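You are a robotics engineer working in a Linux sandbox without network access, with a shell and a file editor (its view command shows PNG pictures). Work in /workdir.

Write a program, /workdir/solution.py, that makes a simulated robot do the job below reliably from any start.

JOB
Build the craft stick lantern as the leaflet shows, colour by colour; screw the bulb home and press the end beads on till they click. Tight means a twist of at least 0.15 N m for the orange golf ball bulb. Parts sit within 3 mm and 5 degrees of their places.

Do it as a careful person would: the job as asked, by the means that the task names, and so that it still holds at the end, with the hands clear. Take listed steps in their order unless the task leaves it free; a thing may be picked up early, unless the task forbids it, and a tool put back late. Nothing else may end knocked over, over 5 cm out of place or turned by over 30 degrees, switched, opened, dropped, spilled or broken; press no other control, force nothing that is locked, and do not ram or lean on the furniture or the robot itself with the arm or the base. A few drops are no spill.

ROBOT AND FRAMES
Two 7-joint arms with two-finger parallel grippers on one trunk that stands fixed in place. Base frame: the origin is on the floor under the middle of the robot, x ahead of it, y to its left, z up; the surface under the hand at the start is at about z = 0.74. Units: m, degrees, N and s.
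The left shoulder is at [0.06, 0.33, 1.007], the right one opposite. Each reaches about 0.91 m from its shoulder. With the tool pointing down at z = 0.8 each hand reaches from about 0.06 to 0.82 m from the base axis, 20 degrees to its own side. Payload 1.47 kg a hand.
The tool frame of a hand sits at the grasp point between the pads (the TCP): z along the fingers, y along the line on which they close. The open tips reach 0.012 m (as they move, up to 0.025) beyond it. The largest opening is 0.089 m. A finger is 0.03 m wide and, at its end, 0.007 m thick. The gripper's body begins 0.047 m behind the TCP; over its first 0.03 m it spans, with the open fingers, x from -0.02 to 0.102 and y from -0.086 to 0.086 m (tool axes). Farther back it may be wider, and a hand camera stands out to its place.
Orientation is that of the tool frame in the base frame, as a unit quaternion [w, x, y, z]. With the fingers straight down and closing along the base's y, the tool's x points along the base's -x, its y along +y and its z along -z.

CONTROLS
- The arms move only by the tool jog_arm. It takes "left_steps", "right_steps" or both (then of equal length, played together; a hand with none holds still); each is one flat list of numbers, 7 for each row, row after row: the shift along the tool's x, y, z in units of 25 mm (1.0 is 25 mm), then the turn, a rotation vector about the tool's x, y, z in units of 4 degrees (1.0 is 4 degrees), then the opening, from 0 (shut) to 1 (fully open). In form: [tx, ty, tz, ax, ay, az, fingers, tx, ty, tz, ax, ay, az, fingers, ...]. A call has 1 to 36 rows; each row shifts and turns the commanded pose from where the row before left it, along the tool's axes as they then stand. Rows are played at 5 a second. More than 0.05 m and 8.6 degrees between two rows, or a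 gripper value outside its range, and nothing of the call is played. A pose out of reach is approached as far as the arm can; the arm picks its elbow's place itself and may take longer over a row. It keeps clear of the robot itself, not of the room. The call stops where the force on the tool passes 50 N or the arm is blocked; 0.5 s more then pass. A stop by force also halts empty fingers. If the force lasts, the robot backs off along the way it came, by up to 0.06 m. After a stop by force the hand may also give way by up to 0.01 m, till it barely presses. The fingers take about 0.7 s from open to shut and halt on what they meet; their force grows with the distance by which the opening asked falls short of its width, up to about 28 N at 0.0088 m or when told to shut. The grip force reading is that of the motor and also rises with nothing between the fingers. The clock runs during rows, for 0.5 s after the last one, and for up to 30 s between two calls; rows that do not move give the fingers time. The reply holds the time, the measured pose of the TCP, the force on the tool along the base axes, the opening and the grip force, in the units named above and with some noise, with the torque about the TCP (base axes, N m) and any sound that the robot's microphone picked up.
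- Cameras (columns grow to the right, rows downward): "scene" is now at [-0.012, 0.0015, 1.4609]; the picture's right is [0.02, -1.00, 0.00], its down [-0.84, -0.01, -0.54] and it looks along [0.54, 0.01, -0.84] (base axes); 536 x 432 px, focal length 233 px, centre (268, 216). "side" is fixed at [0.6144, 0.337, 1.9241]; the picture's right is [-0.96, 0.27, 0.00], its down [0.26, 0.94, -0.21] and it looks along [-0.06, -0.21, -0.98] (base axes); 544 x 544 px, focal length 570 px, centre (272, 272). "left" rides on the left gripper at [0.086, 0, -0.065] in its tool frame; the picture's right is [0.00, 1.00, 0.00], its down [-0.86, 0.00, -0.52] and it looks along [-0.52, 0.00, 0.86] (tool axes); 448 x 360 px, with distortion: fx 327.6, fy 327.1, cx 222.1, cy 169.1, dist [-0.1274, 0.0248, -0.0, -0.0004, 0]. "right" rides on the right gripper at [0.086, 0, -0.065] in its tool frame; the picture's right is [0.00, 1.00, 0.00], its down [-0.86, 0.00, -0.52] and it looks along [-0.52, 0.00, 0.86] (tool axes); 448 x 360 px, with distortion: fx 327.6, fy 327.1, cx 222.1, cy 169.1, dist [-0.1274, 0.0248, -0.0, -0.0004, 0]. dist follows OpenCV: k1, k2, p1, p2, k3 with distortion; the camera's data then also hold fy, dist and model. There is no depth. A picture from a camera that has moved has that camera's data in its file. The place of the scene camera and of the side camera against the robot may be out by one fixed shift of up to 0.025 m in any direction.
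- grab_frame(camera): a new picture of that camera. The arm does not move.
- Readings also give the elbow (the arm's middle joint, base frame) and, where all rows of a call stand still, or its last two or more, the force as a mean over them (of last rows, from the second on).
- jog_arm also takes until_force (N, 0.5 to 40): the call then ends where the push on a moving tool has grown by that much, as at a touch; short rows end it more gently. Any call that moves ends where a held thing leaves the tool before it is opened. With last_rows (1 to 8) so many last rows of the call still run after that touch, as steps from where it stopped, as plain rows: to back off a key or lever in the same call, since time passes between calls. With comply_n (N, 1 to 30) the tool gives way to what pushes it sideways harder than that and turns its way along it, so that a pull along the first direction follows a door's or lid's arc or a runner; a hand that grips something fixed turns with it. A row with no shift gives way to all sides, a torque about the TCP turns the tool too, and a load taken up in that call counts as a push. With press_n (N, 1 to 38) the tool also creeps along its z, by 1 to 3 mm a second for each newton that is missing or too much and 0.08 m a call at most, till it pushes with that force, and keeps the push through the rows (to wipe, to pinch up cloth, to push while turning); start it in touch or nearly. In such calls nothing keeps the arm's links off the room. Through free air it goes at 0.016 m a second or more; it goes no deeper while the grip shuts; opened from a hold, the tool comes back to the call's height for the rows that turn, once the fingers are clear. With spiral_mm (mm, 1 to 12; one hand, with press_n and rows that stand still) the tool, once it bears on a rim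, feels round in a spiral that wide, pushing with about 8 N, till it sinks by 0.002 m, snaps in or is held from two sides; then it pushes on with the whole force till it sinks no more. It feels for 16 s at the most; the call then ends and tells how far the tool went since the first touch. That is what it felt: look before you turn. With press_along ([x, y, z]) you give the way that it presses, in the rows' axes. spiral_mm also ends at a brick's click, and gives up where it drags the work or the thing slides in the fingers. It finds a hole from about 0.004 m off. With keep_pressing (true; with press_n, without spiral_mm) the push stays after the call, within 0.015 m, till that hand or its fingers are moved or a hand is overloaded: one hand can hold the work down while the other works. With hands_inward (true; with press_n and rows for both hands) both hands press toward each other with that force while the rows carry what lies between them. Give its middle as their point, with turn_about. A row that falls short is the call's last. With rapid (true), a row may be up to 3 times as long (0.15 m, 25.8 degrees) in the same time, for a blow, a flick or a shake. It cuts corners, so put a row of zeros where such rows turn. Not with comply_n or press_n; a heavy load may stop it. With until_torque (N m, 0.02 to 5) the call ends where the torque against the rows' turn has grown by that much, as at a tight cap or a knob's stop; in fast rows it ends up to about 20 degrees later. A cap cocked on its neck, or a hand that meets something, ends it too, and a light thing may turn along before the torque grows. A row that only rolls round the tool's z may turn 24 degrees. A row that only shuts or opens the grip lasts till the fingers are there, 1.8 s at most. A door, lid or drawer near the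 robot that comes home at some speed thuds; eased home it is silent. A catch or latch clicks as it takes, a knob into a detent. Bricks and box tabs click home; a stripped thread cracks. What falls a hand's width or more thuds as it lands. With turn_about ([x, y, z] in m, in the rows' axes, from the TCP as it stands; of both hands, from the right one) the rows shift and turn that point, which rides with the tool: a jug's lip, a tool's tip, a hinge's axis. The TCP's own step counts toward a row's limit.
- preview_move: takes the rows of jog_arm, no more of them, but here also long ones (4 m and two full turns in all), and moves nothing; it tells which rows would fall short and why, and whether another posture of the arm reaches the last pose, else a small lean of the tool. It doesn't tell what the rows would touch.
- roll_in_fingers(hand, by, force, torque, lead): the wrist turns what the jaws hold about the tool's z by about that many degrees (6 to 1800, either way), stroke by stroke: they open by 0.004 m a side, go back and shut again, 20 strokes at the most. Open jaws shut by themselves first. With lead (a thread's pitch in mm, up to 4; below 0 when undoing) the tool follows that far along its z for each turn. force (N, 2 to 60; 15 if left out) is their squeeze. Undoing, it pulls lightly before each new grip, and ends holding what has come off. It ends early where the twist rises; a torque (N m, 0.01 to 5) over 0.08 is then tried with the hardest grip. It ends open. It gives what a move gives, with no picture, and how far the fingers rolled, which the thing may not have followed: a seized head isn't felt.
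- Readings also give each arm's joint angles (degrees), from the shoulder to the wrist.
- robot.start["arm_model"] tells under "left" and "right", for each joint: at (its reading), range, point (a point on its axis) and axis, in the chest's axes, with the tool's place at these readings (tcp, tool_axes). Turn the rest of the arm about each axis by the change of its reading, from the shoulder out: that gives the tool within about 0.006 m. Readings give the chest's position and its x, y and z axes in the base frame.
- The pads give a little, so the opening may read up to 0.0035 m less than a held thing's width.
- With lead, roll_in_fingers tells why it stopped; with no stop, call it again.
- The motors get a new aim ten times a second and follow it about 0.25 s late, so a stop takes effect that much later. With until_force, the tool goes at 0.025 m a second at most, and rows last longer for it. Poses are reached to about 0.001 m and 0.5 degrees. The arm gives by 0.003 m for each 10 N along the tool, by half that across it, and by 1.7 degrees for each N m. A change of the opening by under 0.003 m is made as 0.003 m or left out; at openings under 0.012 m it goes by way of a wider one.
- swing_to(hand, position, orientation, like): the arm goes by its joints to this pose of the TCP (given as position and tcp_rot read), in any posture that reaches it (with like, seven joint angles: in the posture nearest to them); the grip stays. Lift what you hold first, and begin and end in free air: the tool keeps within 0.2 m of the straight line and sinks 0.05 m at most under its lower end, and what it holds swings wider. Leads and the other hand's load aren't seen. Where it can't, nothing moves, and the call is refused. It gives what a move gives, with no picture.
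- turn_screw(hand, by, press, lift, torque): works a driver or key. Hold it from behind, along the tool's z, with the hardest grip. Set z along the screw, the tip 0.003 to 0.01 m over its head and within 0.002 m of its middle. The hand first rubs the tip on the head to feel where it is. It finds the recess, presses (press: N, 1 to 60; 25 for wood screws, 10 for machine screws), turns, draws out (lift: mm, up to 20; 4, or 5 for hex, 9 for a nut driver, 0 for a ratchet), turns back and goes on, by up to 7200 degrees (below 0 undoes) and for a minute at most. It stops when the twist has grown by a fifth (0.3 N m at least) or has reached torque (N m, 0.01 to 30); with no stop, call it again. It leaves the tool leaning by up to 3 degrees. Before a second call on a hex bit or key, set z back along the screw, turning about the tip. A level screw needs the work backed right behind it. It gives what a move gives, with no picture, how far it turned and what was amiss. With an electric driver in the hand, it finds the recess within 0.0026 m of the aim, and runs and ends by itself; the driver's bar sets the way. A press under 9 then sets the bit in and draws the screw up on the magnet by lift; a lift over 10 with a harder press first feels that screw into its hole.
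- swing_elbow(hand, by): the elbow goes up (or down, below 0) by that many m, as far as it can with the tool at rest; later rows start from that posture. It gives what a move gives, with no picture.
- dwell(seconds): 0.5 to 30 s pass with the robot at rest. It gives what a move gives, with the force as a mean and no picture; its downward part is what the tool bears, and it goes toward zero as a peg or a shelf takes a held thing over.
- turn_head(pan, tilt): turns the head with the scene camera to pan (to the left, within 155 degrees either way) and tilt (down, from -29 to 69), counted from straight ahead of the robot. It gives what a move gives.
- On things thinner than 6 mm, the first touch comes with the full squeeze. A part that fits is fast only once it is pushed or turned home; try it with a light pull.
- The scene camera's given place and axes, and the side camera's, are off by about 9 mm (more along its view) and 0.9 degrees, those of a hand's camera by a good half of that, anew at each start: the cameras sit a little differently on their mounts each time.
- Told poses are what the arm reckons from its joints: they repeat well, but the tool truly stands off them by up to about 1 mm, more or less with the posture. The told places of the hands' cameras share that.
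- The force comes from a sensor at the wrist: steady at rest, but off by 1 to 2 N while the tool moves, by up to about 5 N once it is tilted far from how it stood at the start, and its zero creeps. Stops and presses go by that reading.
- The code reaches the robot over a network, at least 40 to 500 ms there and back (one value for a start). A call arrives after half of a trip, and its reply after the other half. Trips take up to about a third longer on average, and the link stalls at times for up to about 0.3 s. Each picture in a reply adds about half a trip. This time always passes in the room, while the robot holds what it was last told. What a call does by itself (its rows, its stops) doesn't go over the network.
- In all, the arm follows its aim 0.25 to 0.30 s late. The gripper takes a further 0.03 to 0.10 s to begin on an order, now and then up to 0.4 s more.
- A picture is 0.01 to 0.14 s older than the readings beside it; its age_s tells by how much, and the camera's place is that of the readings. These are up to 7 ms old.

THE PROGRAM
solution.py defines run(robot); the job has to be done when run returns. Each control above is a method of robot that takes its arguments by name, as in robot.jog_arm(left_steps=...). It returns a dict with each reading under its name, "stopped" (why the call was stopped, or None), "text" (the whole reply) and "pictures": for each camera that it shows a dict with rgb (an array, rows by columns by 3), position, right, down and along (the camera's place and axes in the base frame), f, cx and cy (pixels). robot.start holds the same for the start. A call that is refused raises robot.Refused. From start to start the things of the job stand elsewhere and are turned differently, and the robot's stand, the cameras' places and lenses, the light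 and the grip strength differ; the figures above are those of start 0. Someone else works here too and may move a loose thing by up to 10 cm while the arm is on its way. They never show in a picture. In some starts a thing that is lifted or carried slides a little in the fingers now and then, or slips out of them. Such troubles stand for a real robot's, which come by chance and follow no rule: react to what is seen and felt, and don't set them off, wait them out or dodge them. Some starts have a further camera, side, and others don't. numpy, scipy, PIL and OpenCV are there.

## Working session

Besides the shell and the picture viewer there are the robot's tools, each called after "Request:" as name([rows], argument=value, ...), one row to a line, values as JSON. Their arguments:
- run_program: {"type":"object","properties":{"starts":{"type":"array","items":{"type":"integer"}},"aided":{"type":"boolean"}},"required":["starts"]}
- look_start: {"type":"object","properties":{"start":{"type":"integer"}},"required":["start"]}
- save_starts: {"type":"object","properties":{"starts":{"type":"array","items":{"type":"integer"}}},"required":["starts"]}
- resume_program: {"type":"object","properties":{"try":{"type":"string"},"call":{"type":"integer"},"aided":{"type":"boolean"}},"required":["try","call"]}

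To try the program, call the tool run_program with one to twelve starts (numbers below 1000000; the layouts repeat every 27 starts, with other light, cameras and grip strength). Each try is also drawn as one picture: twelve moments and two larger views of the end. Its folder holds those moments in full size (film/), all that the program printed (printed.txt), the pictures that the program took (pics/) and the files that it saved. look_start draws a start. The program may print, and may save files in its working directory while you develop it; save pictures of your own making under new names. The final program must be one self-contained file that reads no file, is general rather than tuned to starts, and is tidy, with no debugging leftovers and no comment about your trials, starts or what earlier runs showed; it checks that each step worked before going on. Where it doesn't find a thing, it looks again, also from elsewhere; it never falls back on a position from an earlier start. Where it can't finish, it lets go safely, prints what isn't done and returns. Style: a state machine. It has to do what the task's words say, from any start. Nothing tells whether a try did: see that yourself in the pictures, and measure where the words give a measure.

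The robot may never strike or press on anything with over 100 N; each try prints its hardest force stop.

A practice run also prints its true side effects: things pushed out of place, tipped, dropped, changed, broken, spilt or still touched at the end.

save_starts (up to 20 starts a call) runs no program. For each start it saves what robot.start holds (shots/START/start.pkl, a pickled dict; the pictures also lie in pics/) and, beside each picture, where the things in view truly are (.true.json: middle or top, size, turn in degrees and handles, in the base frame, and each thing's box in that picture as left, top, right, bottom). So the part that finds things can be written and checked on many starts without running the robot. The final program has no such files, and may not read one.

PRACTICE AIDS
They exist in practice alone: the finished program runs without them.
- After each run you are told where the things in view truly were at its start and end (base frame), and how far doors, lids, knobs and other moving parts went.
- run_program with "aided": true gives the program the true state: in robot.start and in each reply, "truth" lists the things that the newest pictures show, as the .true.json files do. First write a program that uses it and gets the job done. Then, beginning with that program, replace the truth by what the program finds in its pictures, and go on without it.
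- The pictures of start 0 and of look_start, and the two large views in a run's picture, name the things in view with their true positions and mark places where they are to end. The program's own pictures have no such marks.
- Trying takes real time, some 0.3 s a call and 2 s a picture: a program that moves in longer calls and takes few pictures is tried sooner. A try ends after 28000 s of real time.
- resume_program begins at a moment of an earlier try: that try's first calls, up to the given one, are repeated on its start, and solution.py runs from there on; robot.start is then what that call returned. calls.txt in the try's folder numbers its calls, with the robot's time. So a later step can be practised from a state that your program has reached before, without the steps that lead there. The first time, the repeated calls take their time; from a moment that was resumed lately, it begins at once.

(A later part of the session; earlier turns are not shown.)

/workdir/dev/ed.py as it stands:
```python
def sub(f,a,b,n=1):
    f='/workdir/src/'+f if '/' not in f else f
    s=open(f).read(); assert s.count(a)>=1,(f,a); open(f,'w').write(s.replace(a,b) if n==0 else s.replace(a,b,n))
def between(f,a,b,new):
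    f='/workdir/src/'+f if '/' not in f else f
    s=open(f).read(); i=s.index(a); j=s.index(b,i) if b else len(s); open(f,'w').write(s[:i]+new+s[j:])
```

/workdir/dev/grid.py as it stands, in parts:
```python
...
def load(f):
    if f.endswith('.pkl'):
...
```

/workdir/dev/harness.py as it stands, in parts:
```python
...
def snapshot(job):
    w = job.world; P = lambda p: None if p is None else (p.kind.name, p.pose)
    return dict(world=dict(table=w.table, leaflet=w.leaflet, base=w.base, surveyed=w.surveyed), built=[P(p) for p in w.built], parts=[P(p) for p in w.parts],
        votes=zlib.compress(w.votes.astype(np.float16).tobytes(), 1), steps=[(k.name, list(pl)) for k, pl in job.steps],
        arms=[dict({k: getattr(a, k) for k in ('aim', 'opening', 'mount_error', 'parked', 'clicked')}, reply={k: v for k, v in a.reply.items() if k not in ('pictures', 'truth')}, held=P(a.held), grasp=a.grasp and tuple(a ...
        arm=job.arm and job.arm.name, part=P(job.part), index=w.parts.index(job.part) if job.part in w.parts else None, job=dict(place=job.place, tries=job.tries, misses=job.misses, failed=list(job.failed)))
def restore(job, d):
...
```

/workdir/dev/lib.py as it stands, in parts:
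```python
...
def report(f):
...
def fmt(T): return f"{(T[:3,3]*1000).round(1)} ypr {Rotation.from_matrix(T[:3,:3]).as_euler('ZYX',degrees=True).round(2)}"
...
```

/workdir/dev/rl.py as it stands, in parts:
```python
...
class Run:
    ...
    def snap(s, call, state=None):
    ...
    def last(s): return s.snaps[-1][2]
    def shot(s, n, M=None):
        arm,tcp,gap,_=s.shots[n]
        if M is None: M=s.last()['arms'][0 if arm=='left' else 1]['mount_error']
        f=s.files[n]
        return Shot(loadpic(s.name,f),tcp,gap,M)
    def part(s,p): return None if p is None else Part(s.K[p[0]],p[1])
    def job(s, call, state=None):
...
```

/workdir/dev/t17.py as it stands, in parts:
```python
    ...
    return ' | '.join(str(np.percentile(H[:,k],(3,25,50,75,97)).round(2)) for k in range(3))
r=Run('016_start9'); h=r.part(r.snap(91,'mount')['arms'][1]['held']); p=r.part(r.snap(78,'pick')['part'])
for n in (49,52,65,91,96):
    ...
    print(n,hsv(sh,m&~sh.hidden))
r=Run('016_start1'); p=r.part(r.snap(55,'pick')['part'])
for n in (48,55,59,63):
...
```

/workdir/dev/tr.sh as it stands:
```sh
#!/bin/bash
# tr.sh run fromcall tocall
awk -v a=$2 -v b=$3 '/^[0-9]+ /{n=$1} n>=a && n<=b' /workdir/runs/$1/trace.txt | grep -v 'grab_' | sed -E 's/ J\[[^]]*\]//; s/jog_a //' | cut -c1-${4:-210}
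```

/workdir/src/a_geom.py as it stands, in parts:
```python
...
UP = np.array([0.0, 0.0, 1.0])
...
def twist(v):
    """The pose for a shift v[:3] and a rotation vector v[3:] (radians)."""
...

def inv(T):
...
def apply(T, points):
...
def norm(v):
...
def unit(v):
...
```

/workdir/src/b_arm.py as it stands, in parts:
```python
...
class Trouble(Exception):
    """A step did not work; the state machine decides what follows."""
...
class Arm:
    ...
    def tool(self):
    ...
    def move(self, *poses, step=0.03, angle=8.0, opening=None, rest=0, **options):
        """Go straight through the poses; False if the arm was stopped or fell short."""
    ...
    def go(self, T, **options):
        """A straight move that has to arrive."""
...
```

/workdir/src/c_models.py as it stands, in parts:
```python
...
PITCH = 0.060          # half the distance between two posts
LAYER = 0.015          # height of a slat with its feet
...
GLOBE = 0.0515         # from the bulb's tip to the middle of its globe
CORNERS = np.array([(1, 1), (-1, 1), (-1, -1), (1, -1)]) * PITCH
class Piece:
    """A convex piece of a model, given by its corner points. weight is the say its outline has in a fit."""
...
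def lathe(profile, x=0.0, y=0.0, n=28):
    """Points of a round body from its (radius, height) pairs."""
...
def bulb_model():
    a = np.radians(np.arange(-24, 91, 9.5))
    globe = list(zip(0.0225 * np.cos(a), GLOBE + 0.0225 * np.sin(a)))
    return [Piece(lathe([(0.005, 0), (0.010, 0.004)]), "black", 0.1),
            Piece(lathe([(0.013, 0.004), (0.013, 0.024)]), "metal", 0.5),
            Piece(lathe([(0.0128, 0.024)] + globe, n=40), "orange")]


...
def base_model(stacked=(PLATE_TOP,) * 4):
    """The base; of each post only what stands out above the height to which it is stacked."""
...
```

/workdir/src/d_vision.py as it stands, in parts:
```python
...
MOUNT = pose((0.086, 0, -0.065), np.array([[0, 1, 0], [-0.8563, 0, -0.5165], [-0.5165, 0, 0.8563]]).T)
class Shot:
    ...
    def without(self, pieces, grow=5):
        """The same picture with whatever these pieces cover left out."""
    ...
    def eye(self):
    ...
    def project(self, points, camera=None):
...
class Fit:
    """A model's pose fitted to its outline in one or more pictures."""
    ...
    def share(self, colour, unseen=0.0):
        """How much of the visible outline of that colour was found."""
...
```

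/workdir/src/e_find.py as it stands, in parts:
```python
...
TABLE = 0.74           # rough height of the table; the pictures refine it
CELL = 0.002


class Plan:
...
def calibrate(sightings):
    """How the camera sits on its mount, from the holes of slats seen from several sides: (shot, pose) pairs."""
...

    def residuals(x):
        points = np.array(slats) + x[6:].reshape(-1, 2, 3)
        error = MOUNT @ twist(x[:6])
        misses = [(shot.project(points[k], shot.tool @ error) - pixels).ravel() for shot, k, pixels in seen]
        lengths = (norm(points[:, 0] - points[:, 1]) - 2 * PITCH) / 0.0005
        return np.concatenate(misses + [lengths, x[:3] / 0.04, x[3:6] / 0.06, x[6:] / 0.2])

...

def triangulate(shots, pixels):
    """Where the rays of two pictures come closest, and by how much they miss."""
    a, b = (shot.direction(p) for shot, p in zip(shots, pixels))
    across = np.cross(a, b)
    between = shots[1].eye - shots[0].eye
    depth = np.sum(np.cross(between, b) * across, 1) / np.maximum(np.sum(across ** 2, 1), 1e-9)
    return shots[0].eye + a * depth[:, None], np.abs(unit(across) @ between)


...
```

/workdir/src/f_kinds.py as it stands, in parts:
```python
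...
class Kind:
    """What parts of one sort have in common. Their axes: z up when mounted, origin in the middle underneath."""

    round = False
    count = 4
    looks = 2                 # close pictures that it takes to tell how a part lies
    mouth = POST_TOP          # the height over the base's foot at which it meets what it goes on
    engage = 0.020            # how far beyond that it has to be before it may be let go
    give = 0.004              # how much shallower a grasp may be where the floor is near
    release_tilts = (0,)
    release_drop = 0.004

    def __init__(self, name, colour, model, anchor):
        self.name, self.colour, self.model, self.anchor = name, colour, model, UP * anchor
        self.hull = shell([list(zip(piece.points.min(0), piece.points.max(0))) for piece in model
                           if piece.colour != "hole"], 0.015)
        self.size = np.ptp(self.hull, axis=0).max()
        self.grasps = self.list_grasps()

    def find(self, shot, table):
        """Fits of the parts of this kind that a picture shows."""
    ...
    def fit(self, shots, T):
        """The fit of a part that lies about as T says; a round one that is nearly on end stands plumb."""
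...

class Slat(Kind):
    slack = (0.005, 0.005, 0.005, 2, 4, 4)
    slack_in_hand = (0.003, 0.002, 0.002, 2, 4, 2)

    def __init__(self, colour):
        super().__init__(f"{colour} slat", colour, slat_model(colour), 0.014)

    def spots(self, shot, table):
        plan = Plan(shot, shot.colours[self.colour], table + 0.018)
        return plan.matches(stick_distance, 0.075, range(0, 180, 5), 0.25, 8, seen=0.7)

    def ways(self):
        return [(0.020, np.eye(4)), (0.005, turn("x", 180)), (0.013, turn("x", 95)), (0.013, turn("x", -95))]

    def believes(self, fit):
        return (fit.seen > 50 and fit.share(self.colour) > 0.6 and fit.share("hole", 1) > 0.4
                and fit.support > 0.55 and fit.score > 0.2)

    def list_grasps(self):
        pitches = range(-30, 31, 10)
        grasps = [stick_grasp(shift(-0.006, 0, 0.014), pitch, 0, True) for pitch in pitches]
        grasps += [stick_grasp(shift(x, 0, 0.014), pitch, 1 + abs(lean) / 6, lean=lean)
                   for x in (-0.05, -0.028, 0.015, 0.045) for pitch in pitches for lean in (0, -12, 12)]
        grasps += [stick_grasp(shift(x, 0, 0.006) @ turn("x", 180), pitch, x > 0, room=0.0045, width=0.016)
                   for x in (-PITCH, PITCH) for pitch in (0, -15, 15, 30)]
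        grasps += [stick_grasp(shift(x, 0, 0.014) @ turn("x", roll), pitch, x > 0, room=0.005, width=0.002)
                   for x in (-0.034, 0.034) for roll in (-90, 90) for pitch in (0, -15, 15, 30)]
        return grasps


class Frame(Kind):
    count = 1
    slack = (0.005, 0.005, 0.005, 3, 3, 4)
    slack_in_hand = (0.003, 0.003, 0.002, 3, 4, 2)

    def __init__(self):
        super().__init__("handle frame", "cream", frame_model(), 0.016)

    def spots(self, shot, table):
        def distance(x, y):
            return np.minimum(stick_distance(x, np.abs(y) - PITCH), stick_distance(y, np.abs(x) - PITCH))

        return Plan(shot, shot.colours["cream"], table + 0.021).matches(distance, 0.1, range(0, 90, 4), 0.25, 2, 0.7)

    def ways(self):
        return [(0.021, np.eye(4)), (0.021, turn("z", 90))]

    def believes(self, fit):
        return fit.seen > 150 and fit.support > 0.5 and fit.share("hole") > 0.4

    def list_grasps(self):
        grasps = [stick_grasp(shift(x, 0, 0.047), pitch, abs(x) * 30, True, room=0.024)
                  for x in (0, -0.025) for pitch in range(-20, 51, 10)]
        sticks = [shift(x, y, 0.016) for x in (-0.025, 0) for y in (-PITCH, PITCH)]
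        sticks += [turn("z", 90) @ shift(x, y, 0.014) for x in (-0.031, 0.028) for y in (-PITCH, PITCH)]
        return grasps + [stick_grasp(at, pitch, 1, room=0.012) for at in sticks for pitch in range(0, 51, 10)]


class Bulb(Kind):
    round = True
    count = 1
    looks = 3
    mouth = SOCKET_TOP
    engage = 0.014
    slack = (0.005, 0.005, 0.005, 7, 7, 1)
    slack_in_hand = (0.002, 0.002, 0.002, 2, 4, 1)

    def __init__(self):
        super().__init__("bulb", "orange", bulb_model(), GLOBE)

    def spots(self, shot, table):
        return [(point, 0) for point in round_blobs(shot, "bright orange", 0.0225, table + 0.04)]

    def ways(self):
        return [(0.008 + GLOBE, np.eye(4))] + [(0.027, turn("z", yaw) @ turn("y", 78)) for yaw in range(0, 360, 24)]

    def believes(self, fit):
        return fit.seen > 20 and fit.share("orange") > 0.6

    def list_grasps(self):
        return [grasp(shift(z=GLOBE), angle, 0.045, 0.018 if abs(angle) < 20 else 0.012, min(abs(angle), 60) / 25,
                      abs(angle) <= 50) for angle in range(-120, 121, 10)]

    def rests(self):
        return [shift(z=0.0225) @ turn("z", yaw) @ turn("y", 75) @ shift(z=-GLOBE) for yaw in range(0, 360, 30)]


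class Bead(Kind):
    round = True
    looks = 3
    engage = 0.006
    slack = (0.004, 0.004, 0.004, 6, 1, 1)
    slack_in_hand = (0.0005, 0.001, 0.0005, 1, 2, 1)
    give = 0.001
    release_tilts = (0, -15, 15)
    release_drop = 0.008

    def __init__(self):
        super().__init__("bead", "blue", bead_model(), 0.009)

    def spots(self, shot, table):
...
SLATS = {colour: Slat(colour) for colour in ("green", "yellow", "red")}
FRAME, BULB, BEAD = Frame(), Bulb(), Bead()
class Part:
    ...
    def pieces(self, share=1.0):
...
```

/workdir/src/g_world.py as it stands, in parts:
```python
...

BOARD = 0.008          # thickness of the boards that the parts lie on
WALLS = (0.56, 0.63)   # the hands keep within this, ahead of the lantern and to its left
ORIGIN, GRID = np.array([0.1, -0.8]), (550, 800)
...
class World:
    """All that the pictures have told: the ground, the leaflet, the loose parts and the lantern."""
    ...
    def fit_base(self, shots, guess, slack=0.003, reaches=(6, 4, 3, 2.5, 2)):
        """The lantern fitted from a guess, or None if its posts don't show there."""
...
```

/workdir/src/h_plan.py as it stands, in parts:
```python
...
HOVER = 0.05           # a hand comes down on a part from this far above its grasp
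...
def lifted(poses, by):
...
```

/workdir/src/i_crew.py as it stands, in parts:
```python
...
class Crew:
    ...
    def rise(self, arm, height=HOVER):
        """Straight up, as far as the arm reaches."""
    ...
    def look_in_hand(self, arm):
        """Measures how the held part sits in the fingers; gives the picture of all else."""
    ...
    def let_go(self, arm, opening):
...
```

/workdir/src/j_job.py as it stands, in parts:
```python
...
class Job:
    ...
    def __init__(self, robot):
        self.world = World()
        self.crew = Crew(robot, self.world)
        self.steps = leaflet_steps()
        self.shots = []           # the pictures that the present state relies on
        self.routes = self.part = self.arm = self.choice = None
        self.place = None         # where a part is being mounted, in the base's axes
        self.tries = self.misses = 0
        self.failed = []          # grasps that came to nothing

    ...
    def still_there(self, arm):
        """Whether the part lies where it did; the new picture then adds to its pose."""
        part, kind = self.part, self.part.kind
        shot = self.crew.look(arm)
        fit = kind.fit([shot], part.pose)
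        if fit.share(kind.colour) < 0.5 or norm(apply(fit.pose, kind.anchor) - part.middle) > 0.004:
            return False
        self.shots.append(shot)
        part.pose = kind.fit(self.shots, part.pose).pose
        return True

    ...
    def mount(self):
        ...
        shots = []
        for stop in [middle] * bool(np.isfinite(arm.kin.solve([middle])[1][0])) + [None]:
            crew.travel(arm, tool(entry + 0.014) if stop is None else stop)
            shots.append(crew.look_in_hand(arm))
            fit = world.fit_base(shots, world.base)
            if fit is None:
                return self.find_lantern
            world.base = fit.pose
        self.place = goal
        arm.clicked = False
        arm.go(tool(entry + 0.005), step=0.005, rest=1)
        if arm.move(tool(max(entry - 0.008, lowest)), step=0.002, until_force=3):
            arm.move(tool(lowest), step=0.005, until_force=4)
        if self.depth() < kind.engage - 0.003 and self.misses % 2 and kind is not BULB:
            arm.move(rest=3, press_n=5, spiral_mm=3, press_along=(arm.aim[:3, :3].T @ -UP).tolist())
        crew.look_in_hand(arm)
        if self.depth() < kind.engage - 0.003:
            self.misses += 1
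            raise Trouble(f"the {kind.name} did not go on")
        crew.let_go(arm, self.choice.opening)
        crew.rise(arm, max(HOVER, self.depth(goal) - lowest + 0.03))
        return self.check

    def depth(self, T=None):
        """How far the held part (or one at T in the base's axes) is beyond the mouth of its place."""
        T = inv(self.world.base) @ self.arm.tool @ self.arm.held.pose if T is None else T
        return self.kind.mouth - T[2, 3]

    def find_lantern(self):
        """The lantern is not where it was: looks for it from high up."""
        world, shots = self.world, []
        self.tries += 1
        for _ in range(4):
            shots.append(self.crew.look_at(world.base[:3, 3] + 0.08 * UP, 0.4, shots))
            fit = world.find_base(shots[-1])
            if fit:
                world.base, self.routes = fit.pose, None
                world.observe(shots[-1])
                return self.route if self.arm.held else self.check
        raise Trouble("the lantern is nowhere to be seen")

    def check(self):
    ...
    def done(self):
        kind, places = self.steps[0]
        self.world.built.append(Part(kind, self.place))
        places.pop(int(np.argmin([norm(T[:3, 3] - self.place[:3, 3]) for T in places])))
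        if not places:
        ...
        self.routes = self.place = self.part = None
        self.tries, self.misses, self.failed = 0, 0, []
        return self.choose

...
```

View /workdir/dev/v.png

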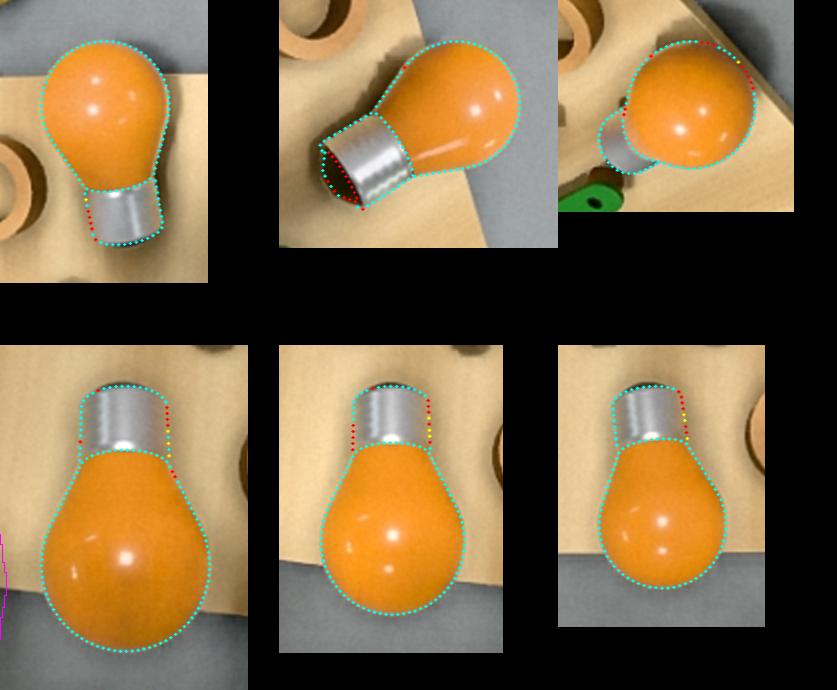

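```bash
cd /workdir/dev && cat > t19.py <<'EOF'
from rl import *
r=Run('017_start9'); p=r.part(r.snap(64,'pick')['part'])
ns=[n for n in sorted(r.shots) if 53<n<94]; print(ns); S=[r.shot(n) for n in ns]
def model(x):
    R,rm,z0,z1,rn,a0,tip,rt,rb=x
    a = np.radians(np.linspace(a0*1000, 90, 13))
    globe = list(zip(R * np.cos(a), GLOBE + R * np.sin(a)))
    return [Piece(lathe([(rt, tip), (rb, z0)]), "black", 0.1),
            Piece(lathe([(rm, z0), (rm, z1)]), "metal", 0.5),
            Piece(lathe([(rn, z1)] + globe, n=40), "orange")]
x=np.array([0.0225,0.013,0.004,0.024,0.0128,-0.024,0,0.005,0.010]); T=p.pose
def sc(x): return Fit(S,model(x),T,BULB.slack,(2.5,2))
best=sc(x)
for st in (4e-4,2e-4,1e-4):
    for k in range(9):
        for sg in (1,-1):
            while True:
                y=x.copy(); y[k]+=sg*st*(10 if k==5 else 3 if k>5 else 1); f=sc(y)
                if f.score>best.score+1e-4: best,x,T=f,y,f.pose
                else: break
    print((x*1000).round(2),best.score,report(best),fmt(T),apply(T,BULB.anchor))
EOF
python t19.py
```

```text
[56, 59, 64, 70, 74, 77, 80, 83, 88, 92]
[ 22.1  12.2   5.2  24.8  12.4 -16.    1.2   5.   11.2] 0.3968770035394473 black:50/0.56/-0.13 metal:313/0.71/-0.19 orange:829/0.89/-0.02 [ 623.  -282.5  758. ] ypr [-91.13  75.06  -7.08] [ 0.6283 -0.332   0.7712]
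[ 22.1  12.    5.6  24.8  12.4 -16.    1.2   5.   11.8] 0.40391449594146056 black:53/0.58/-0.13 metal:304/0.71/+0.05 orange:829/0.89/-0.03 [ 623.  -282.3  758.4] ypr [-90.5   75.63  -6.43] [ 0.6283 -0.3319  0.7711]
[ 22.1  12.2   6.1  24.8  12.3 -16.    1.2   5.   11.8] 0.41417574204704416 black:67/0.85/+0.14 metal:307/0.73/+0.17 orange:827/0.89/-0.03 [ 622.9 -282.1  759.3] ypr [-89.66  76.71  -5.73] [ 0.6283 -0.3319  0.7711]
```

```bash
cd /workdir/dev && python - <<'EOF'
from ed import *
between('e_find.py','    def residuals(x):\n        points = np.array(slats)','def triangulate','''    def residuals(x, levels=None):
        points = np.array(slats) + x[6:].reshape(-1, 2, 3)
        error = MOUNT @ twist(x[:6])
        misses = [(shot.project(points[k], shot.tool @ error) - pixels).ravel() for shot, k, pixels in seen]
        lengths = (norm(points[:, 0] - points[:, 1]) - 2 * PITCH) / 0.0005
        heights = [] if levels is None else (points[..., 2] - levels).ravel() / 0.005
        return np.concatenate(misses + [lengths, heights, x[:3] / 0.04, x[3:6] / 0.06, x[6:] / 0.2])

    rough = least_squares(residuals, np.zeros(6 + 6 * len(slats)), x_scale=1e-3, loss="soft_l1").x
    tops = np.array(slats)[..., 2] + rough[6:].reshape(-1, 2, 3)[..., 2]
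    levels = TABLE + LAYER + BOARD * (tops > np.median(tops) - BOARD / 2)
    result = least_squares(residuals, rough, x_scale=1e-3, loss="cauchy", f_scale=0.3, args=(levels,))
    return twist(result.x[:6]) if np.median(np.abs(result.fun[:4 * len(seen)])) < 0.5 else None


''')
sub('e_find.py','CELL = 0.002\n','BOARD = 0.008          # thickness of the boards that most parts lie on\nCELL = 0.002\n')
sub('g_world.py','BOARD = 0.008          # thickness of the boards that the parts lie on\n','')
EOF
cat > t20.py <<'EOF'
from rl import *
out={}
for name in ('016_start1','017_start1','016_start9','017_start9'):
    r=Run(name); end=r.snaps[1][0]
    for arm in ('right','left'):
        ns=[n for n in sorted(r.shots) if n<=end and r.shots[n][0]==arm]; ns=ns[1:5] if arm=='right' else ns[:4]
        S=[r.shot(n,np.eye(4)) for n in ns]
        sight=[(sh,f.pose) for sh in S for k in SLATS.values() for f in k.find(sh,0.74) if f.share('hole')>0.6]
        M=calibrate(sight); out[name,arm]=M
        msg=''
        if arm=='right':
            ns=[n for n in sorted(r.shots) if n<=end and r.shots[n][0]==arm][7:9]
            f=Fit([r.shot(n,M) for n in ns],base_model(),r.snaps[1][2]['world']['base'],(0.004,0.004,0.01,0.1,0.1,2)); msg=fmt(f.pose)
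        print(name,arm,len(sight),fmt(M),'| old',fmt(r.last()['arms'][arm=='right']['mount_error']),'|',msg)
pickle.dump(out,open('mounts2.pkl','wb'))
EOF
python t20.py
```

```text
016_start1 right 19 [-0.9 -2.   1.3] ypr [-0.3   0.22 -0.34] | old [-0.8 -0.7  0.3] ypr [-0.13  0.22 -0.19] | [499.1   3.8 740.6] ypr [136.46  -0.06  -0.09]
016_start1 left 28 [2.5 1.3 5.5] ypr [-0.39 -0.02  0.25] | old [2.4 1.4 5.4] ypr [-0.34 -0.01  0.25] | 
017_start1 right 19 [-1.2 -1.3  0.6] ypr [ 0.06  0.26 -0.22] | old [-1.3 -0.5 -0.2] ypr [ 0.13  0.28 -0.12] | [499.1   3.8 741.2] ypr [136.1   -0.02  -0.09]
017_start1 left 28 [3.1 0.9 5.6] ypr [-0.11 -0.14  0.18] | old [3.1 0.6 5.9] ypr [-0.1  -0.14  0.14] | 
016_start9 right 18 [ -4.3  -5.9 -12.2] ypr [ 0.53  0.23 -0.25] | old [ -4.4  -5.8 -12.2] ypr [ 0.54  0.23 -0.24] | [545.5  83.  740.5] ypr [116.35  -0.09  -0.03]
016_start9 left 28 [-2.9 -3.7 -9.3] ypr [-0.26  0.9  -0.25] | old [-2.9 -3.6 -9.3] ypr [-0.27  0.9  -0.24] | 
017_start9 right 18 [ -4.6  -6.3 -11.4] ypr [ 0.6   0.26 -0.28] | old [ -4.6  -6.3 -11.4] ypr [ 0.61  0.25 -0.28] | [545.5  82.9 739.9] ypr [26.27 -0.01  0.05]
017_start9 left 28 [ -1.8  -2.8 -10. ] ypr [-0.04  0.73 -0.13] | old [ -1.7  -2.6 -10.1] ypr [-0.03  0.73 -0.12] | 
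```

```bash
cd /workdir/dev && python - <<'EOF'
from ed import *
sub('e_find.py','.ravel() / 0.005','.ravel() / 0.001')
between('e_find.py','    rough = least_squares(','def triangulate','''    x = least_squares(residuals, np.zeros(6 + 6 * len(slats)), x_scale=1e-3, loss="soft_l1").x
    tops = np.array(slats)[..., 2] + x[6:].reshape(-1, 2, 3)[..., 2]
    levels = TABLE + LAYER + BOARD * (tops > np.median(tops) - BOARD / 2)
    for loss in ("soft_l1", "cauchy"):
        x = least_squares(residuals, x, x_scale=1e-3, loss=loss, f_scale=0.3, args=(levels,)).x
    return twist(x[:6]) if np.median(np.abs(residuals(x)[:4 * len(seen)])) < 0.5 else None


''')
sub('c_models.py','0.0225 * np.cos(a), GLOBE + 0.0225 * np.sin(a)','0.0222 * np.cos(a), GLOBE + 0.0222 * np.sin(a)')
sub('c_models.py','np.arange(-24, 91, 9.5)','np.linspace(-20, 90, 13)')
sub('c_models.py','''[(0.005, 0), (0.010, 0.004)]), "black", 0.1),
            Piece(lathe([(0.013, 0.004), (0.013, 0.024)]), "metal", 0.5),
            Piece(lathe([(0.0128, 0.024)] + globe''','''[(0.005, 0.0005), (0.011, 0.005)]), "black", 0.1),
            Piece(lathe([(0.0127, 0.005), (0.0127, 0.0245)]), "metal", 0.5),
            Piece(lathe([(0.0126, 0.0245)] + globe''')
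EOF
python t20.py; cat > t19.py <<'EOF'
from rl import *
Ms=pickle.load(open('mounts2.pkl','rb'))
for name,c in (('017_start1',75),('017_start1',204),('017_start9',100)):
    r=Run(name); h=r.part(r.snap(c,'mount')['arms'][1]['held']); base=r.snap(c)['world']['base']; w=World(); w.base=base
    for n in [n for n in sorted(r.shots) if n>=c][:3]:
        sh=r.shot(n,Ms[name,'right']); f=Fit([sh],BULB.model,sh.tool@h.pose,BULB.slack_in_hand); f=Fit([sh],BULB.model,f.pose,BULB.slack_in_hand)
        b=w.fit_base([sh.without(Part(BULB,f.pose).pieces())],base)
        print(name,n,report(f),fmt(inv(sh.tool)@f.pose),'rel',b and fmt(inv(b.pose)@f.pose))
EOF
python t19.py
```

```text
016_start1 right 19 [-0.9 -2.4  1.6] ypr [-0.43  0.23 -0.38] | old [-0.8 -0.7  0.3] ypr [-0.13  0.22 -0.19] | [499.2   3.9 740.3] ypr [136.61  -0.06  -0.08]
016_start1 left 28 [2.4 1.2 5.5] ypr [-0.47 -0.02  0.24] | old [2.4 1.4 5.4] ypr [-0.34 -0.01  0.25] | 
017_start1 right 19 [-1.2 -1.5  1.4] ypr [-0.09  0.26 -0.24] | old [-1.3 -0.5 -0.2] ypr [ 0.13  0.28 -0.12] | [499.1   3.9 740.5] ypr [136.27  -0.02  -0.09]
017_start1 left 28 [3.1 1.  5.5] ypr [-0.11 -0.14  0.2 ] | old [3.1 0.6 5.9] ypr [-0.1  -0.14  0.14] | 
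016_start9 right 18 [ -4.4  -6.7 -11.5] ypr [ 0.56  0.25 -0.34] | old [ -4.4  -5.8 -12.2] ypr [ 0.54  0.23 -0.24] | [545.7  83.  740. ] ypr [116.34  -0.09  -0.  ]
016_start9 left 28 [-2.9 -4.1 -9. ] ypr [-0.23  0.9  -0.29] | old [-2.9 -3.6 -9.3] ypr [-0.27  0.9  -0.24] | 
017_start9 right 18 [ -4.7  -6.4 -11.3] ypr [ 0.59  0.27 -0.29] | old [ -4.6  -6.3 -11.4] ypr [ 0.61  0.25 -0.28] | [545.6  82.9 739.8] ypr [26.28 -0.01  0.05]
017_start9 left 28 [-1.9 -3.7 -9.3] ypr [-0.03  0.75 -0.24] | old [ -1.7  -2.6 -10.1] ypr [-0.03  0.73 -0.12] | 
017_start1 75 metal:40/0.75/-0.26 orange:75/0.81/+0.09 [ 0.5  0.1 56.7] ypr [ -0.01  -1.02 179.75] rel None
017_start1 79 metal:40/0.85/+0.35 orange:76/0.70/+0.06 [ 0.   0.2 56.7] ypr [ -0.09  -1.54 179.59] rel [ -0.4  -0.3 105.8] ypr [-120.04    0.05   -0.17]
017_start1 82 metal:40/0.82/+0.11 orange:77/0.75/-0.03 [-0.1  0.3 56.8] ypr [ -0.03  -1.67 179.38] rel [-0.7 -0.8 95.2] ypr [-120.11   -0.38   -0.45]
017_start1 208 metal:36/0.58/+0.11 orange:74/0.85/-0.03 [-4.6  0.9 56.4] ypr [  0.02  -6.78 178.67] rel [-0.4 -0.7 64.3] ypr [-105.44   -0.02   -0.09]
017_start1 212 metal:34/0.00/+0.00 orange:108/0.04/-0.02 [-4.4  0.9 56.4] ypr [  0.07  -8.43 179.63] rel [ -0.7  -0.9 112.9] ypr [-105.37    1.65    0.78]
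017_start1 216 metal:39/0.03/-0.78 orange:125/0.10/-0.20 [-5.6 -0.4 55.1] ypr [  0.04  -4.4  179.01] rel [  2.6   5.4 116.7] ypr [-106.67    4.36   -0.81]
017_start9 101 metal:47/0.83/+0.36 orange:95/0.76/+0.00 [24.7  0.3 57.3] ypr [  0.01  25.97 179.46] rel [ -0.1   3.3 106.2] ypr [89.69  0.46 -0.08]
017_start9 104 metal:47/0.96/+0.29 orange:94/0.74/+0.02 [24.2  0.1 57.6] ypr [ -0.03  25.4  179.63] rel [-0.4  2.  94.9] ypr [89.75 -0.14  0.15]
017_start9 108 metal:47/0.85/+0.12 orange:94/0.71/+0.13 [23.7 -0.1 58. ] ypr [ -0.03  24.78 179.87] rel [ 0.1  1.2 74.1] ypr [90.05 -0.12  0.22]
```

```bash
cd /workdir/dev && python - <<'EOF'
from ed import *
between('j_job.py','        self.place = goal\n        arm.clicked','    def find_lantern','''        self.place = goal
        arm.go(tool(entry + 0.005), step=0.005, rest=1)
        self.feel_down(arm, entry - lowest)
        crew.let_go(arm, self.choice.opening)
        crew.rise(arm, max(HOVER, entry - lowest + 0.03))
        return self.check

    def feel_down(self, arm, deepest):
        """Lowers the held part to a depth beyond the mouth of its place; if it catches there, feels round for it."""
        kind = arm.held.kind
        started = min(kind.engage, 0.012)

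        def lower(depth, step):
            distance = depth - self.depth()
            return distance < 0.001 or arm.move(lifted(arm.aim, -distance), step=step, until_force=kind.push)

        arm.clicked = False
        lower(started + 0.002, 0.002)
        self.crew.look_in_hand(arm)
        if self.depth() < started - 0.002:
            arm.move(rest=3, press_n=5, spiral_mm=3, press_along=(arm.aim[:3, :3].T @ -UP).tolist())
            self.crew.look_in_hand(arm)
        if self.depth() > started - 0.002:
            lower(deepest, 0.005)
        if self.depth() < kind.engage - 0.003:
            raise Trouble(f"the {kind.name} did not go on")

    def depth(self, T=None):
        """How far the held part (or one at T in the base's axes) is beyond the mouth of its place, at the least."""
        T = inv(self.world.base) @ self.arm.tool @ self.arm.held.pose if T is None else T
        return self.kind.mouth - apply(T, self.kind.joints)[:, 2].max()

''')
sub('j_job.py','self.tries = self.misses = 0','self.tries = 0')
sub('j_job.py','self.tries, self.misses, self.failed = 0, 0, []','self.tries, self.failed = 0, []')
sub('f_kinds.py','''    engage = 0.020            # how far beyond that it has to be before it may be let go
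''','''    engage = 0.020            # how far beyond that it has to be before it may be let go
    joints = [(0, 0, 0)]      # its points that meet the mouth
    push = 7                  # the force with which it is fed on
''')
sub('f_kinds.py','class Slat(Kind):\n','class Slat(Kind):\n    joints = [(-PITCH, 0, 0), (PITCH, 0, 0)]\n')
sub('f_kinds.py','class Frame(Kind):\n    count = 1\n','class Frame(Kind):\n    count = 1\n    joints = [(x, y, 0) for x, y in CORNERS]\n')
sub('f_kinds.py','    engage = 0.014\n','    engage = 0.014\n    push = 10\n')
sub('f_kinds.py','    engage = 0.006\n','    engage = 0.006\n    push = 5\n')
sub('j_job.py','''        if fit.share(kind.colour) < 0.5 or norm(apply(fit.pose, kind.anchor) - part.middle) > 0.004:
''','''        moved = apply(fit.pose, kind.anchor) - part.middle
        if fit.share(kind.colour) < 0.5 or norm(np.cross(moved, unit(part.middle - shot.eye))) > 0.004:
''')
sub('/workdir/dev/harness.py',', misses=job.misses','')
EOF
cd ..; dev/build.sh
```

```text
(no output)
```

Request:
run_program(starts=[1,9,4])

```text
start 1: the program ran to its end; ended at 1269 s after 804 calls; force stops 1, the hardest at 50 N; side effects: none; picture: runs/018_start1/film.png
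truly, at the start (base frame, m): lantern base middle [0.499, 0.003, 0.813], turned 136.0 degrees; green slat middle [0.592, 0.35, 0.756], turned -84.0 degrees; green slat middle [0.482, -0.245, 0.752], turned 130.0 degrees; yellow slat middle [0.506, 0.34, 0.756], turned -84.0 degrees; yellow slat middle [0.744, 0.287, 0.756], turned -83.0 degrees; red slat middle [0.642, -0.217, 0.756], turned -87.0 degrees; red slat middle [0.635, 0.355, 0.756], turned -84.0 degrees; green slat middle [0.555, -0.222, 0.756], turned -87.0 degrees; green slat middle [0.549, 0.345, 0.756], turned -84.0 degrees; yellow slat middle [0.627, 0.233, 0.756], turned 6.0 degrees; yellow slat middle [0.685, -0.215, 0.756], turned -87.0 degrees; red slat middle [0.678, 0.36, 0.756], turned -84.0 degrees; red slat middle [0.599, -0.219, 0.756], turned -87.0 degrees; handle frame middle [0.772, 0.049, 0.773], turned -96.0 degrees; orange golf ball bulb middle [0.636, -0.327, 0.785], turned 93.0 degrees; blue end bead middle [0.734, -0.15, 0.757], turned 87.0 degrees
truly, at the end (base frame, m): lantern base middle [0.499, 0.003, 0.813], turned 136.0 degrees; green slat middle [0.456, 0.045, 0.775], turned 46.0 degrees; green slat middle [0.541, 0.047, 0.821], turned 136.0 degrees; yellow slat middle [0.543, -0.038, 0.836], turned 46.0 degrees; yellow slat middle [0.54, 0.046, 0.791], turned -44.0 degrees; red slat middle [0.457, -0.04, 0.851], turned -44.0 degrees; red slat middle [0.456, 0.045, 0.806], turned 46.0 degrees; green slat middle [0.542, -0.039, 0.775], turned 46.0 degrees; green slat middle [0.457, -0.04, 0.821], turned -44.0 degrees; yellow slat middle [0.458, -0.04, 0.791], turned -44.0 degrees; yellow slat middle [0.456, 0.045, 0.836], turned 46.0 degrees; red slat middle [0.542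, -0.038, 0.806], turned -134.0 degrees; red slat middle [0.541, 0.047, 0.851], turned 136.0 degrees; handle frame middle [0.499, 0.004, 0.883], turned -134.0 degrees; orange golf ball bulb middle [0.499, 0.003, 0.833], turned 85.0 degrees; blue end bead middle [0.414, 0.002, 0.884], turned -62.0 degrees
pick: the green slat is not where it was
[380] search green slat
press_bead: the right hand did not get through: out of reach
press_bead: the right hand did not get through: out of reach
press_bead: the right hand did not get through: out of reach
The lantern is built.
calls 804 time 1269.4 built 18

start 9: the program ran to its end; ended at 1447 s after 908 calls; force stops 0; side effects: none; picture: runs/018_start9/film.png
truly, at the start (base frame, m): lantern base middle [0.546, 0.082, 0.813], turned 26.0 degrees; green slat middle [0.648, 0.374, 0.756], turned -87.0 degrees; green slat middle [0.463, -0.152, 0.748], turned -75.0 degrees; yellow slat middle [0.562, 0.37, 0.756], turned -87.0 degrees; yellow slat middle [0.777, 0.381, 0.756], turned -87.0 degrees; red slat middle [0.692, -0.19, 0.756], turned -90.0 degrees; red slat middle [0.691, 0.377, 0.756], turned -87.0 degrees; green slat middle [0.605, -0.19, 0.756], turned -90.0 degrees; green slat middle [0.605, 0.372, 0.756], turned -87.0 degrees; yellow slat middle [0.676, 0.256, 0.756], turned 3.0 degrees; yellow slat middle [0.735, -0.19, 0.756], turned -90.0 degrees; red slat middle [0.734, 0.379, 0.756], turned -87.0 degrees; red slat middle [0.648, -0.19, 0.756], turned -90.0 degrees; handle frame middle [0.866, 0.161, 0.769], turned 142.0 degrees; orange golf ball bulb middle [0.626, -0.319, 0.767], turned 18.0 degrees; blue end bead middle [0.834, -0.108, 0.749], turned -13.0 degrees
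truly, at the end (base frame, m): lantern base middle [0.542, 0.083, 0.813], turned 29.0 degrees; green slat middle [0.513, 0.136, 0.775], turned 29.0 degrees; green slat middle [0.571, 0.03, 0.775], turned 29.0 degrees; yellow slat middle [0.594, 0.112, 0.791], turned -61.0 degrees; yellow slat middle [0.514, 0.136, 0.836], turned -151.0 degrees; red slat middle [0.595, 0.112, 0.851], turned 119.0 degrees; red slat middle [0.572, 0.031, 0.806], turned 29.0 degrees; green slat middle [0.595, 0.112, 0.821], turned 119.0 degrees; green slat middle [0.49, 0.054, 0.821], turned -61.0 degrees; yellow slat middle [0.49, 0.055, 0.791], turned -61.0 degrees; yellow slat middle [0.572, 0.031, 0.836], turned 29.0 degrees; red slat middle [0.514, 0.136, 0.806], turned 29.0 degrees; red slat middle [0.49, 0.055, 0.851], turned -61.0 degrees; handle frame middle [0.543, 0.083, 0.883], turned 29.0 degrees; orange golf ball bulb middle [0.542, 0.083, 0.833], turned 76.0 degrees; blue end bead middle [0.461, 0.107, 0.884], turned 3.0 degrees
pick: the green slat is not where it was
[487] set_down yellow slat
[628] set_down handle frame
press_bead: the right hand did not get through: out of reach
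press_bead: the right hand did not get through: out of reach
press_bead: the right hand did not get through: out of reach
[844] set_down bead
[877] find_lantern bead
press_bead: the right hand did not get through: out of reach
The lantern is built.
calls 908 time 1446.6 built 18

start 4: the program ran to its end; ended at 1668 s after 916 calls; force stops 1, the hardest at 52 N; side effects: none; picture: runs/018_start4/film.png
truly, at the start (base frame, m): lantern base middle [0.481, 0.051, 0.813], turned 128.0 degrees; green slat middle [0.598, 0.355, 0.756], turned -90.0 degrees; green slat middle [0.502, -0.235, 0.756], turned -91.0 degrees; yellow slat middle [0.512, 0.355, 0.756], turned -90.0 degrees; yellow slat middle [0.728, 0.355, 0.756], turned -90.0 degrees; red slat middle [0.632, -0.237, 0.756], turned -91.0 degrees; red slat middle [0.641, 0.355, 0.756], turned -90.0 degrees; green slat middle [0.35, -0.225, 0.748], turned -88.0 degrees; green slat middle [0.555, 0.355, 0.756], turned -90.0 degrees; yellow slat middle [0.62, 0.235, 0.756], turned 0.0 degrees; yellow slat middle [0.675, -0.238, 0.756], turned -91.0 degrees; red slat middle [0.685, 0.355, 0.756], turned -90.0 degrees; red slat middle [0.588, -0.237, 0.756], turned -91.0 degrees; handle frame middle [0.777, 0.092, 0.769], turned -148.0 degrees; orange golf ball bulb middle [0.619, -0.347, 0.785], turned 89.0 degrees; blue end bead middle [0.749, -0.11, 0.749], turned -103.0 degrees
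truly, at the end (base frame, m): lantern base middle [0.481, 0.051, 0.813], turned 125.0 degrees; green slat middle [0.53, 0.085, 0.821], turned -56.0 degrees; green slat middle [0.515, 0.001, 0.775], turned -145.0 degrees; yellow slat middle [0.515, 0.001, 0.836], turned 35.0 degrees; yellow slat middle [0.432, 0.017, 0.791], turned -55.0 degrees; red slat middle [0.53, 0.085, 0.851], turned -55.0 degrees; red slat middle [0.515, 0.001, 0.806], turned -145.0 degrees; green slat middle [0.447, 0.1, 0.775], turned -145.0 degrees; green slat middle [0.431, 0.017, 0.821], turned -56.0 degrees; yellow slat middle [0.531, 0.085, 0.791], turned -56.0 degrees; yellow slat middle [0.447, 0.1, 0.836], turned 34.0 degrees; red slat middle [0.448, 0.1, 0.806], turned -145.0 degrees; red slat middle [0.431, 0.017, 0.851], turned 125.0 degrees; handle frame middle [0.481, 0.051, 0.883], turned -145.0 degrees; orange golf ball bulb middle [0.481, 0.051, 0.833], turned -122.0 degrees; blue end bead middle [0.565, 0.035, 0.884], turned -100.0 degrees
[132] find_lantern green slat
press_bead: the right hand did not get through: out of reach
press_bead: the right hand did not get through: out of reach
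pick: there is no way to take the bead
pick: there is no way to take the bead
pick: there is no way to take the bead
pick: there is no way to take the bead
pick: there is no way to take the bead
pick: there is no way to take the bead
pick: there is no way to take the bead
pick: there is no way to take the bead
pick: there is no way to take the bead
pick: there is no way to take the bead
pick: there is no way to take the bead
pick: there is no way to take the bead
pick: there is no way to take the bead
pick: there is no way to take the bead
pick: there is no way to take the bead
Not done: 1 x bead.
calls 916 time 1667.8 built 17
```

View /workdir/runs/018_start1/film.png

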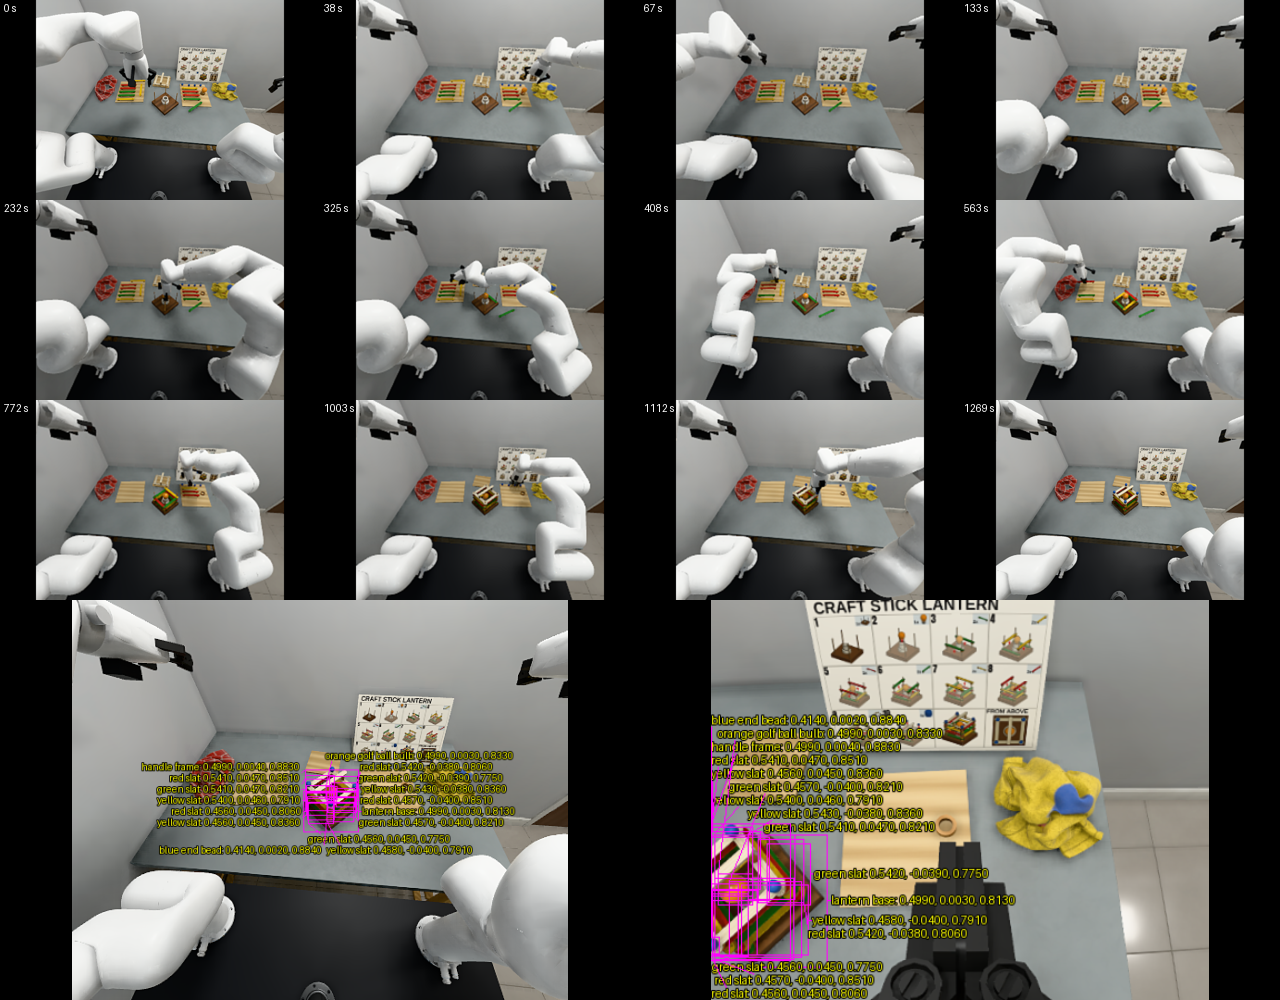

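```bash
cd /workdir && cp -r src bak/src_018 && grep -n '== choose bead' runs/018_start1/trace.txt | head; n=$(grep -m1 '== choose bead' runs/018_start1/trace.txt | awk '{print $5}'); dev/tr.sh 018_start1 $((n+20)) $((n+60)) 240 | grep -vE 'right=1 t|pickplan|  base'
```

```text
897:== choose bead call 601 t 961.0 tries 0
982:== choose bead call 655 t 1046.1 tries 0
1059:== choose bead call 704 t 1117.8 tries 0
1132:== choose bead call 754 t 1190.9 tries 0
621 right=8 until=4 t=1003.1 r p[0.7307, -0.2665, 0.777] z[ 0. -0. -1.] F[0.1, -0.2, -0.1] T[0.02, 0.01, 0.0] g 0.0308
625 right=5 t=1007.5 r p[0.7307, -0.2665, 0.8269] z[ 0. -0. -1.] F[0.3, -0.1, -0.5] T[0.01, 0.05, 0.0] g 0.0189
  held [ 0.6 -0.2 28.5] ypr [  0.   -0.1 180. ] world [ 731.2 -266.6  798.1] ypr [-30.    0.2   0. ] rel [-354.3   34.4   57.9] ypr [-166.3    0.2    0. ]
== route bead call 627 t 1008.4 tries 0
  choice 0.0 [583.    4.5 903.7] ypr [  16.4   -0.1 -180. ]
== mount bead call 627 t 1008.4 tries 0
629 swing  t=1012.4 r p[0.4972, 0.0029, 0.9859] z[ 0.  0. -1.] F[0.0, -0.2, -0.5] T[0.04, 0.01, 0.0] g 0.0189
630 right=2 t=1013.5 r p[0.4979, 0.0028, 0.957] z[ 0.01  0.   -1.  ] F[0.2, -0.1, -0.6] T[0.01, 0.03, 0.0] g 0.0189
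  held [ 0.7 -0.3 28.4] ypr [  0.   -0.4 180. ] world [498.5   3.4 928.7] ypr [16.2  0.2  0.1] rel [  0.5  -0.2 188.5] ypr [-120.1    0.2    0.1]
633 right=5 t=1016.9 r p[0.583, 0.005, 0.9273] z[ 0.01  0.   -1.  ] F[0.3, -0.3, -0.4] T[0.05, 0.04, 0.0] g 0.0189
  held [ 0.9 -0.2 28.3] ypr [  0.   -0.6 180. ] world [583.5   5.8 899.3] ypr [16.2  0.5  0.1] rel [-60.2 -59.9 159.4] ypr [-120.2    0.5    0. ]
636 right=3 t=1019.7 r p[0.5825, 0.005, 0.9179] z[ 0.01  0.   -1.  ] F[0.3, -0.2, -0.2] T[0.03, 0.05, 0.0] g 0.0189
637 right=7 until=5 t=1021.8 r p[0.5832, 0.0048, 0.9053] z[ 0.01  0.   -1.  ] F[0.6, -0.5, 0.9] T[0.02, 0.05, 0.0] g 0.0189
  held [ 1.  -0.1 28.3] ypr [  0.   -0.9 180. ] world [584.5   5.4 876.9] ypr [16.2  0.3  0. ] rel [-60.9 -60.4 137.3] ypr [-120.2    0.3   -0.1]
640 right=1 until=5 t=1024.0 r p[0.5835, 0.0051, 0.9051] z[ 0.01  0.   -1.  ] F[-0.3, -0.7, 4.1] T[0.02, 0.06, 0.0] g 0.0189
642 right=5 t=1027.2 r p[0.5826, 0.0047, 0.9521] z[ 0.01  0.   -1.  ] F[0.3, -0.3, -0.6] T[0.04, 0.04, -0.01] g 0.0273
== check bead call 642 t 1027.2 tries 0
  seat [0.3 0.3 2.1] ypr [ 0.  -0.7  0. ]
646 swing  t=1032.9 r p[0.5235, 0.0611, 1.0183] z[ 0.38 -0.05 -0.92] F[-0.3, -0.7, -0.5] T[0.11, -0.07, 0.04] g 0.0696
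  seat [0.1 0.3 1.3] ypr [-0.  -0.5 -0. ]
== press_bead bead call 648 t 1033.8 tries 0
650 swing  t=1039.1 r p[0.584, 0.0048, 0.9432] z[-0. -0. -1.] F[0.5, -0.3, -0.3] T[0.04, 0.06, 0.0] g 0.0
651 right=10 until=3 t=1041.8 r p[0.5833, 0.0055, 0.9194] z[-0. -0. -1.] F[0.4, -0.2, 0.5] T[0.05, 0.03, 0.0] g 0.0 STOP stopped in row 10 (right hand): the force on the tool changed by as much as was asked; the commanded pose now lies on t
652 right=5 press=12 t=1043.5 r p[0.5838, 0.0056, 0.9181] z[ 0.01  0.   -1.  ] F[-3.5, -3.4, 11.7] T[0.0, 0.12, 0.01] g 0.0 | heard: snap
653 right=4 t=1045.1 r p[0.5838, 0.0052, 0.949] z[ 0.  0. -1.] F[0.2, -0.3, -0.6] T[0.05, 0.03, -0.01] g 0.0
!! press_bead the right hand did not get through: out of reach
== recover bead call 653 t 1045.1 tries 1
== check bead call 653 t 1045.1 tries 1
  seat [0.3 0.1 0.7] ypr [ 0.  -0.2 -0.4]
== press_bead bead call 655 t 1046.1 tries 1
== done bead call 655 t 1046.1 tries 1
== choose bead call 655 t 1046.1 tries 0
== inspect bead call 655 t 1046.1 tries 0
657 swing  t=1055.1 r p[0.7244, -0.2103, 0.8941] z[ 0.15 -0.11 -0.98] F[0.0, -0.2, -0.4] T[0.03, -0.02, -0.01] g 0.07
658 right=2 t=1056.2 r p[0.7247, -0.2108, 0.8642] z[ 0.16 -0.11 -0.98] F[-0.1, -0.5, -0.5] T[0.08, -0.04, 0.0] g 0.07
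661 swing  t=1059.8 r p[0.7224, -0.1582, 0.8482] z[ 0.2  -0.48 -0.86] F[-0.8, -0.4, -1.0] T[0.0, -0.15, 0.04] g 0.07
```

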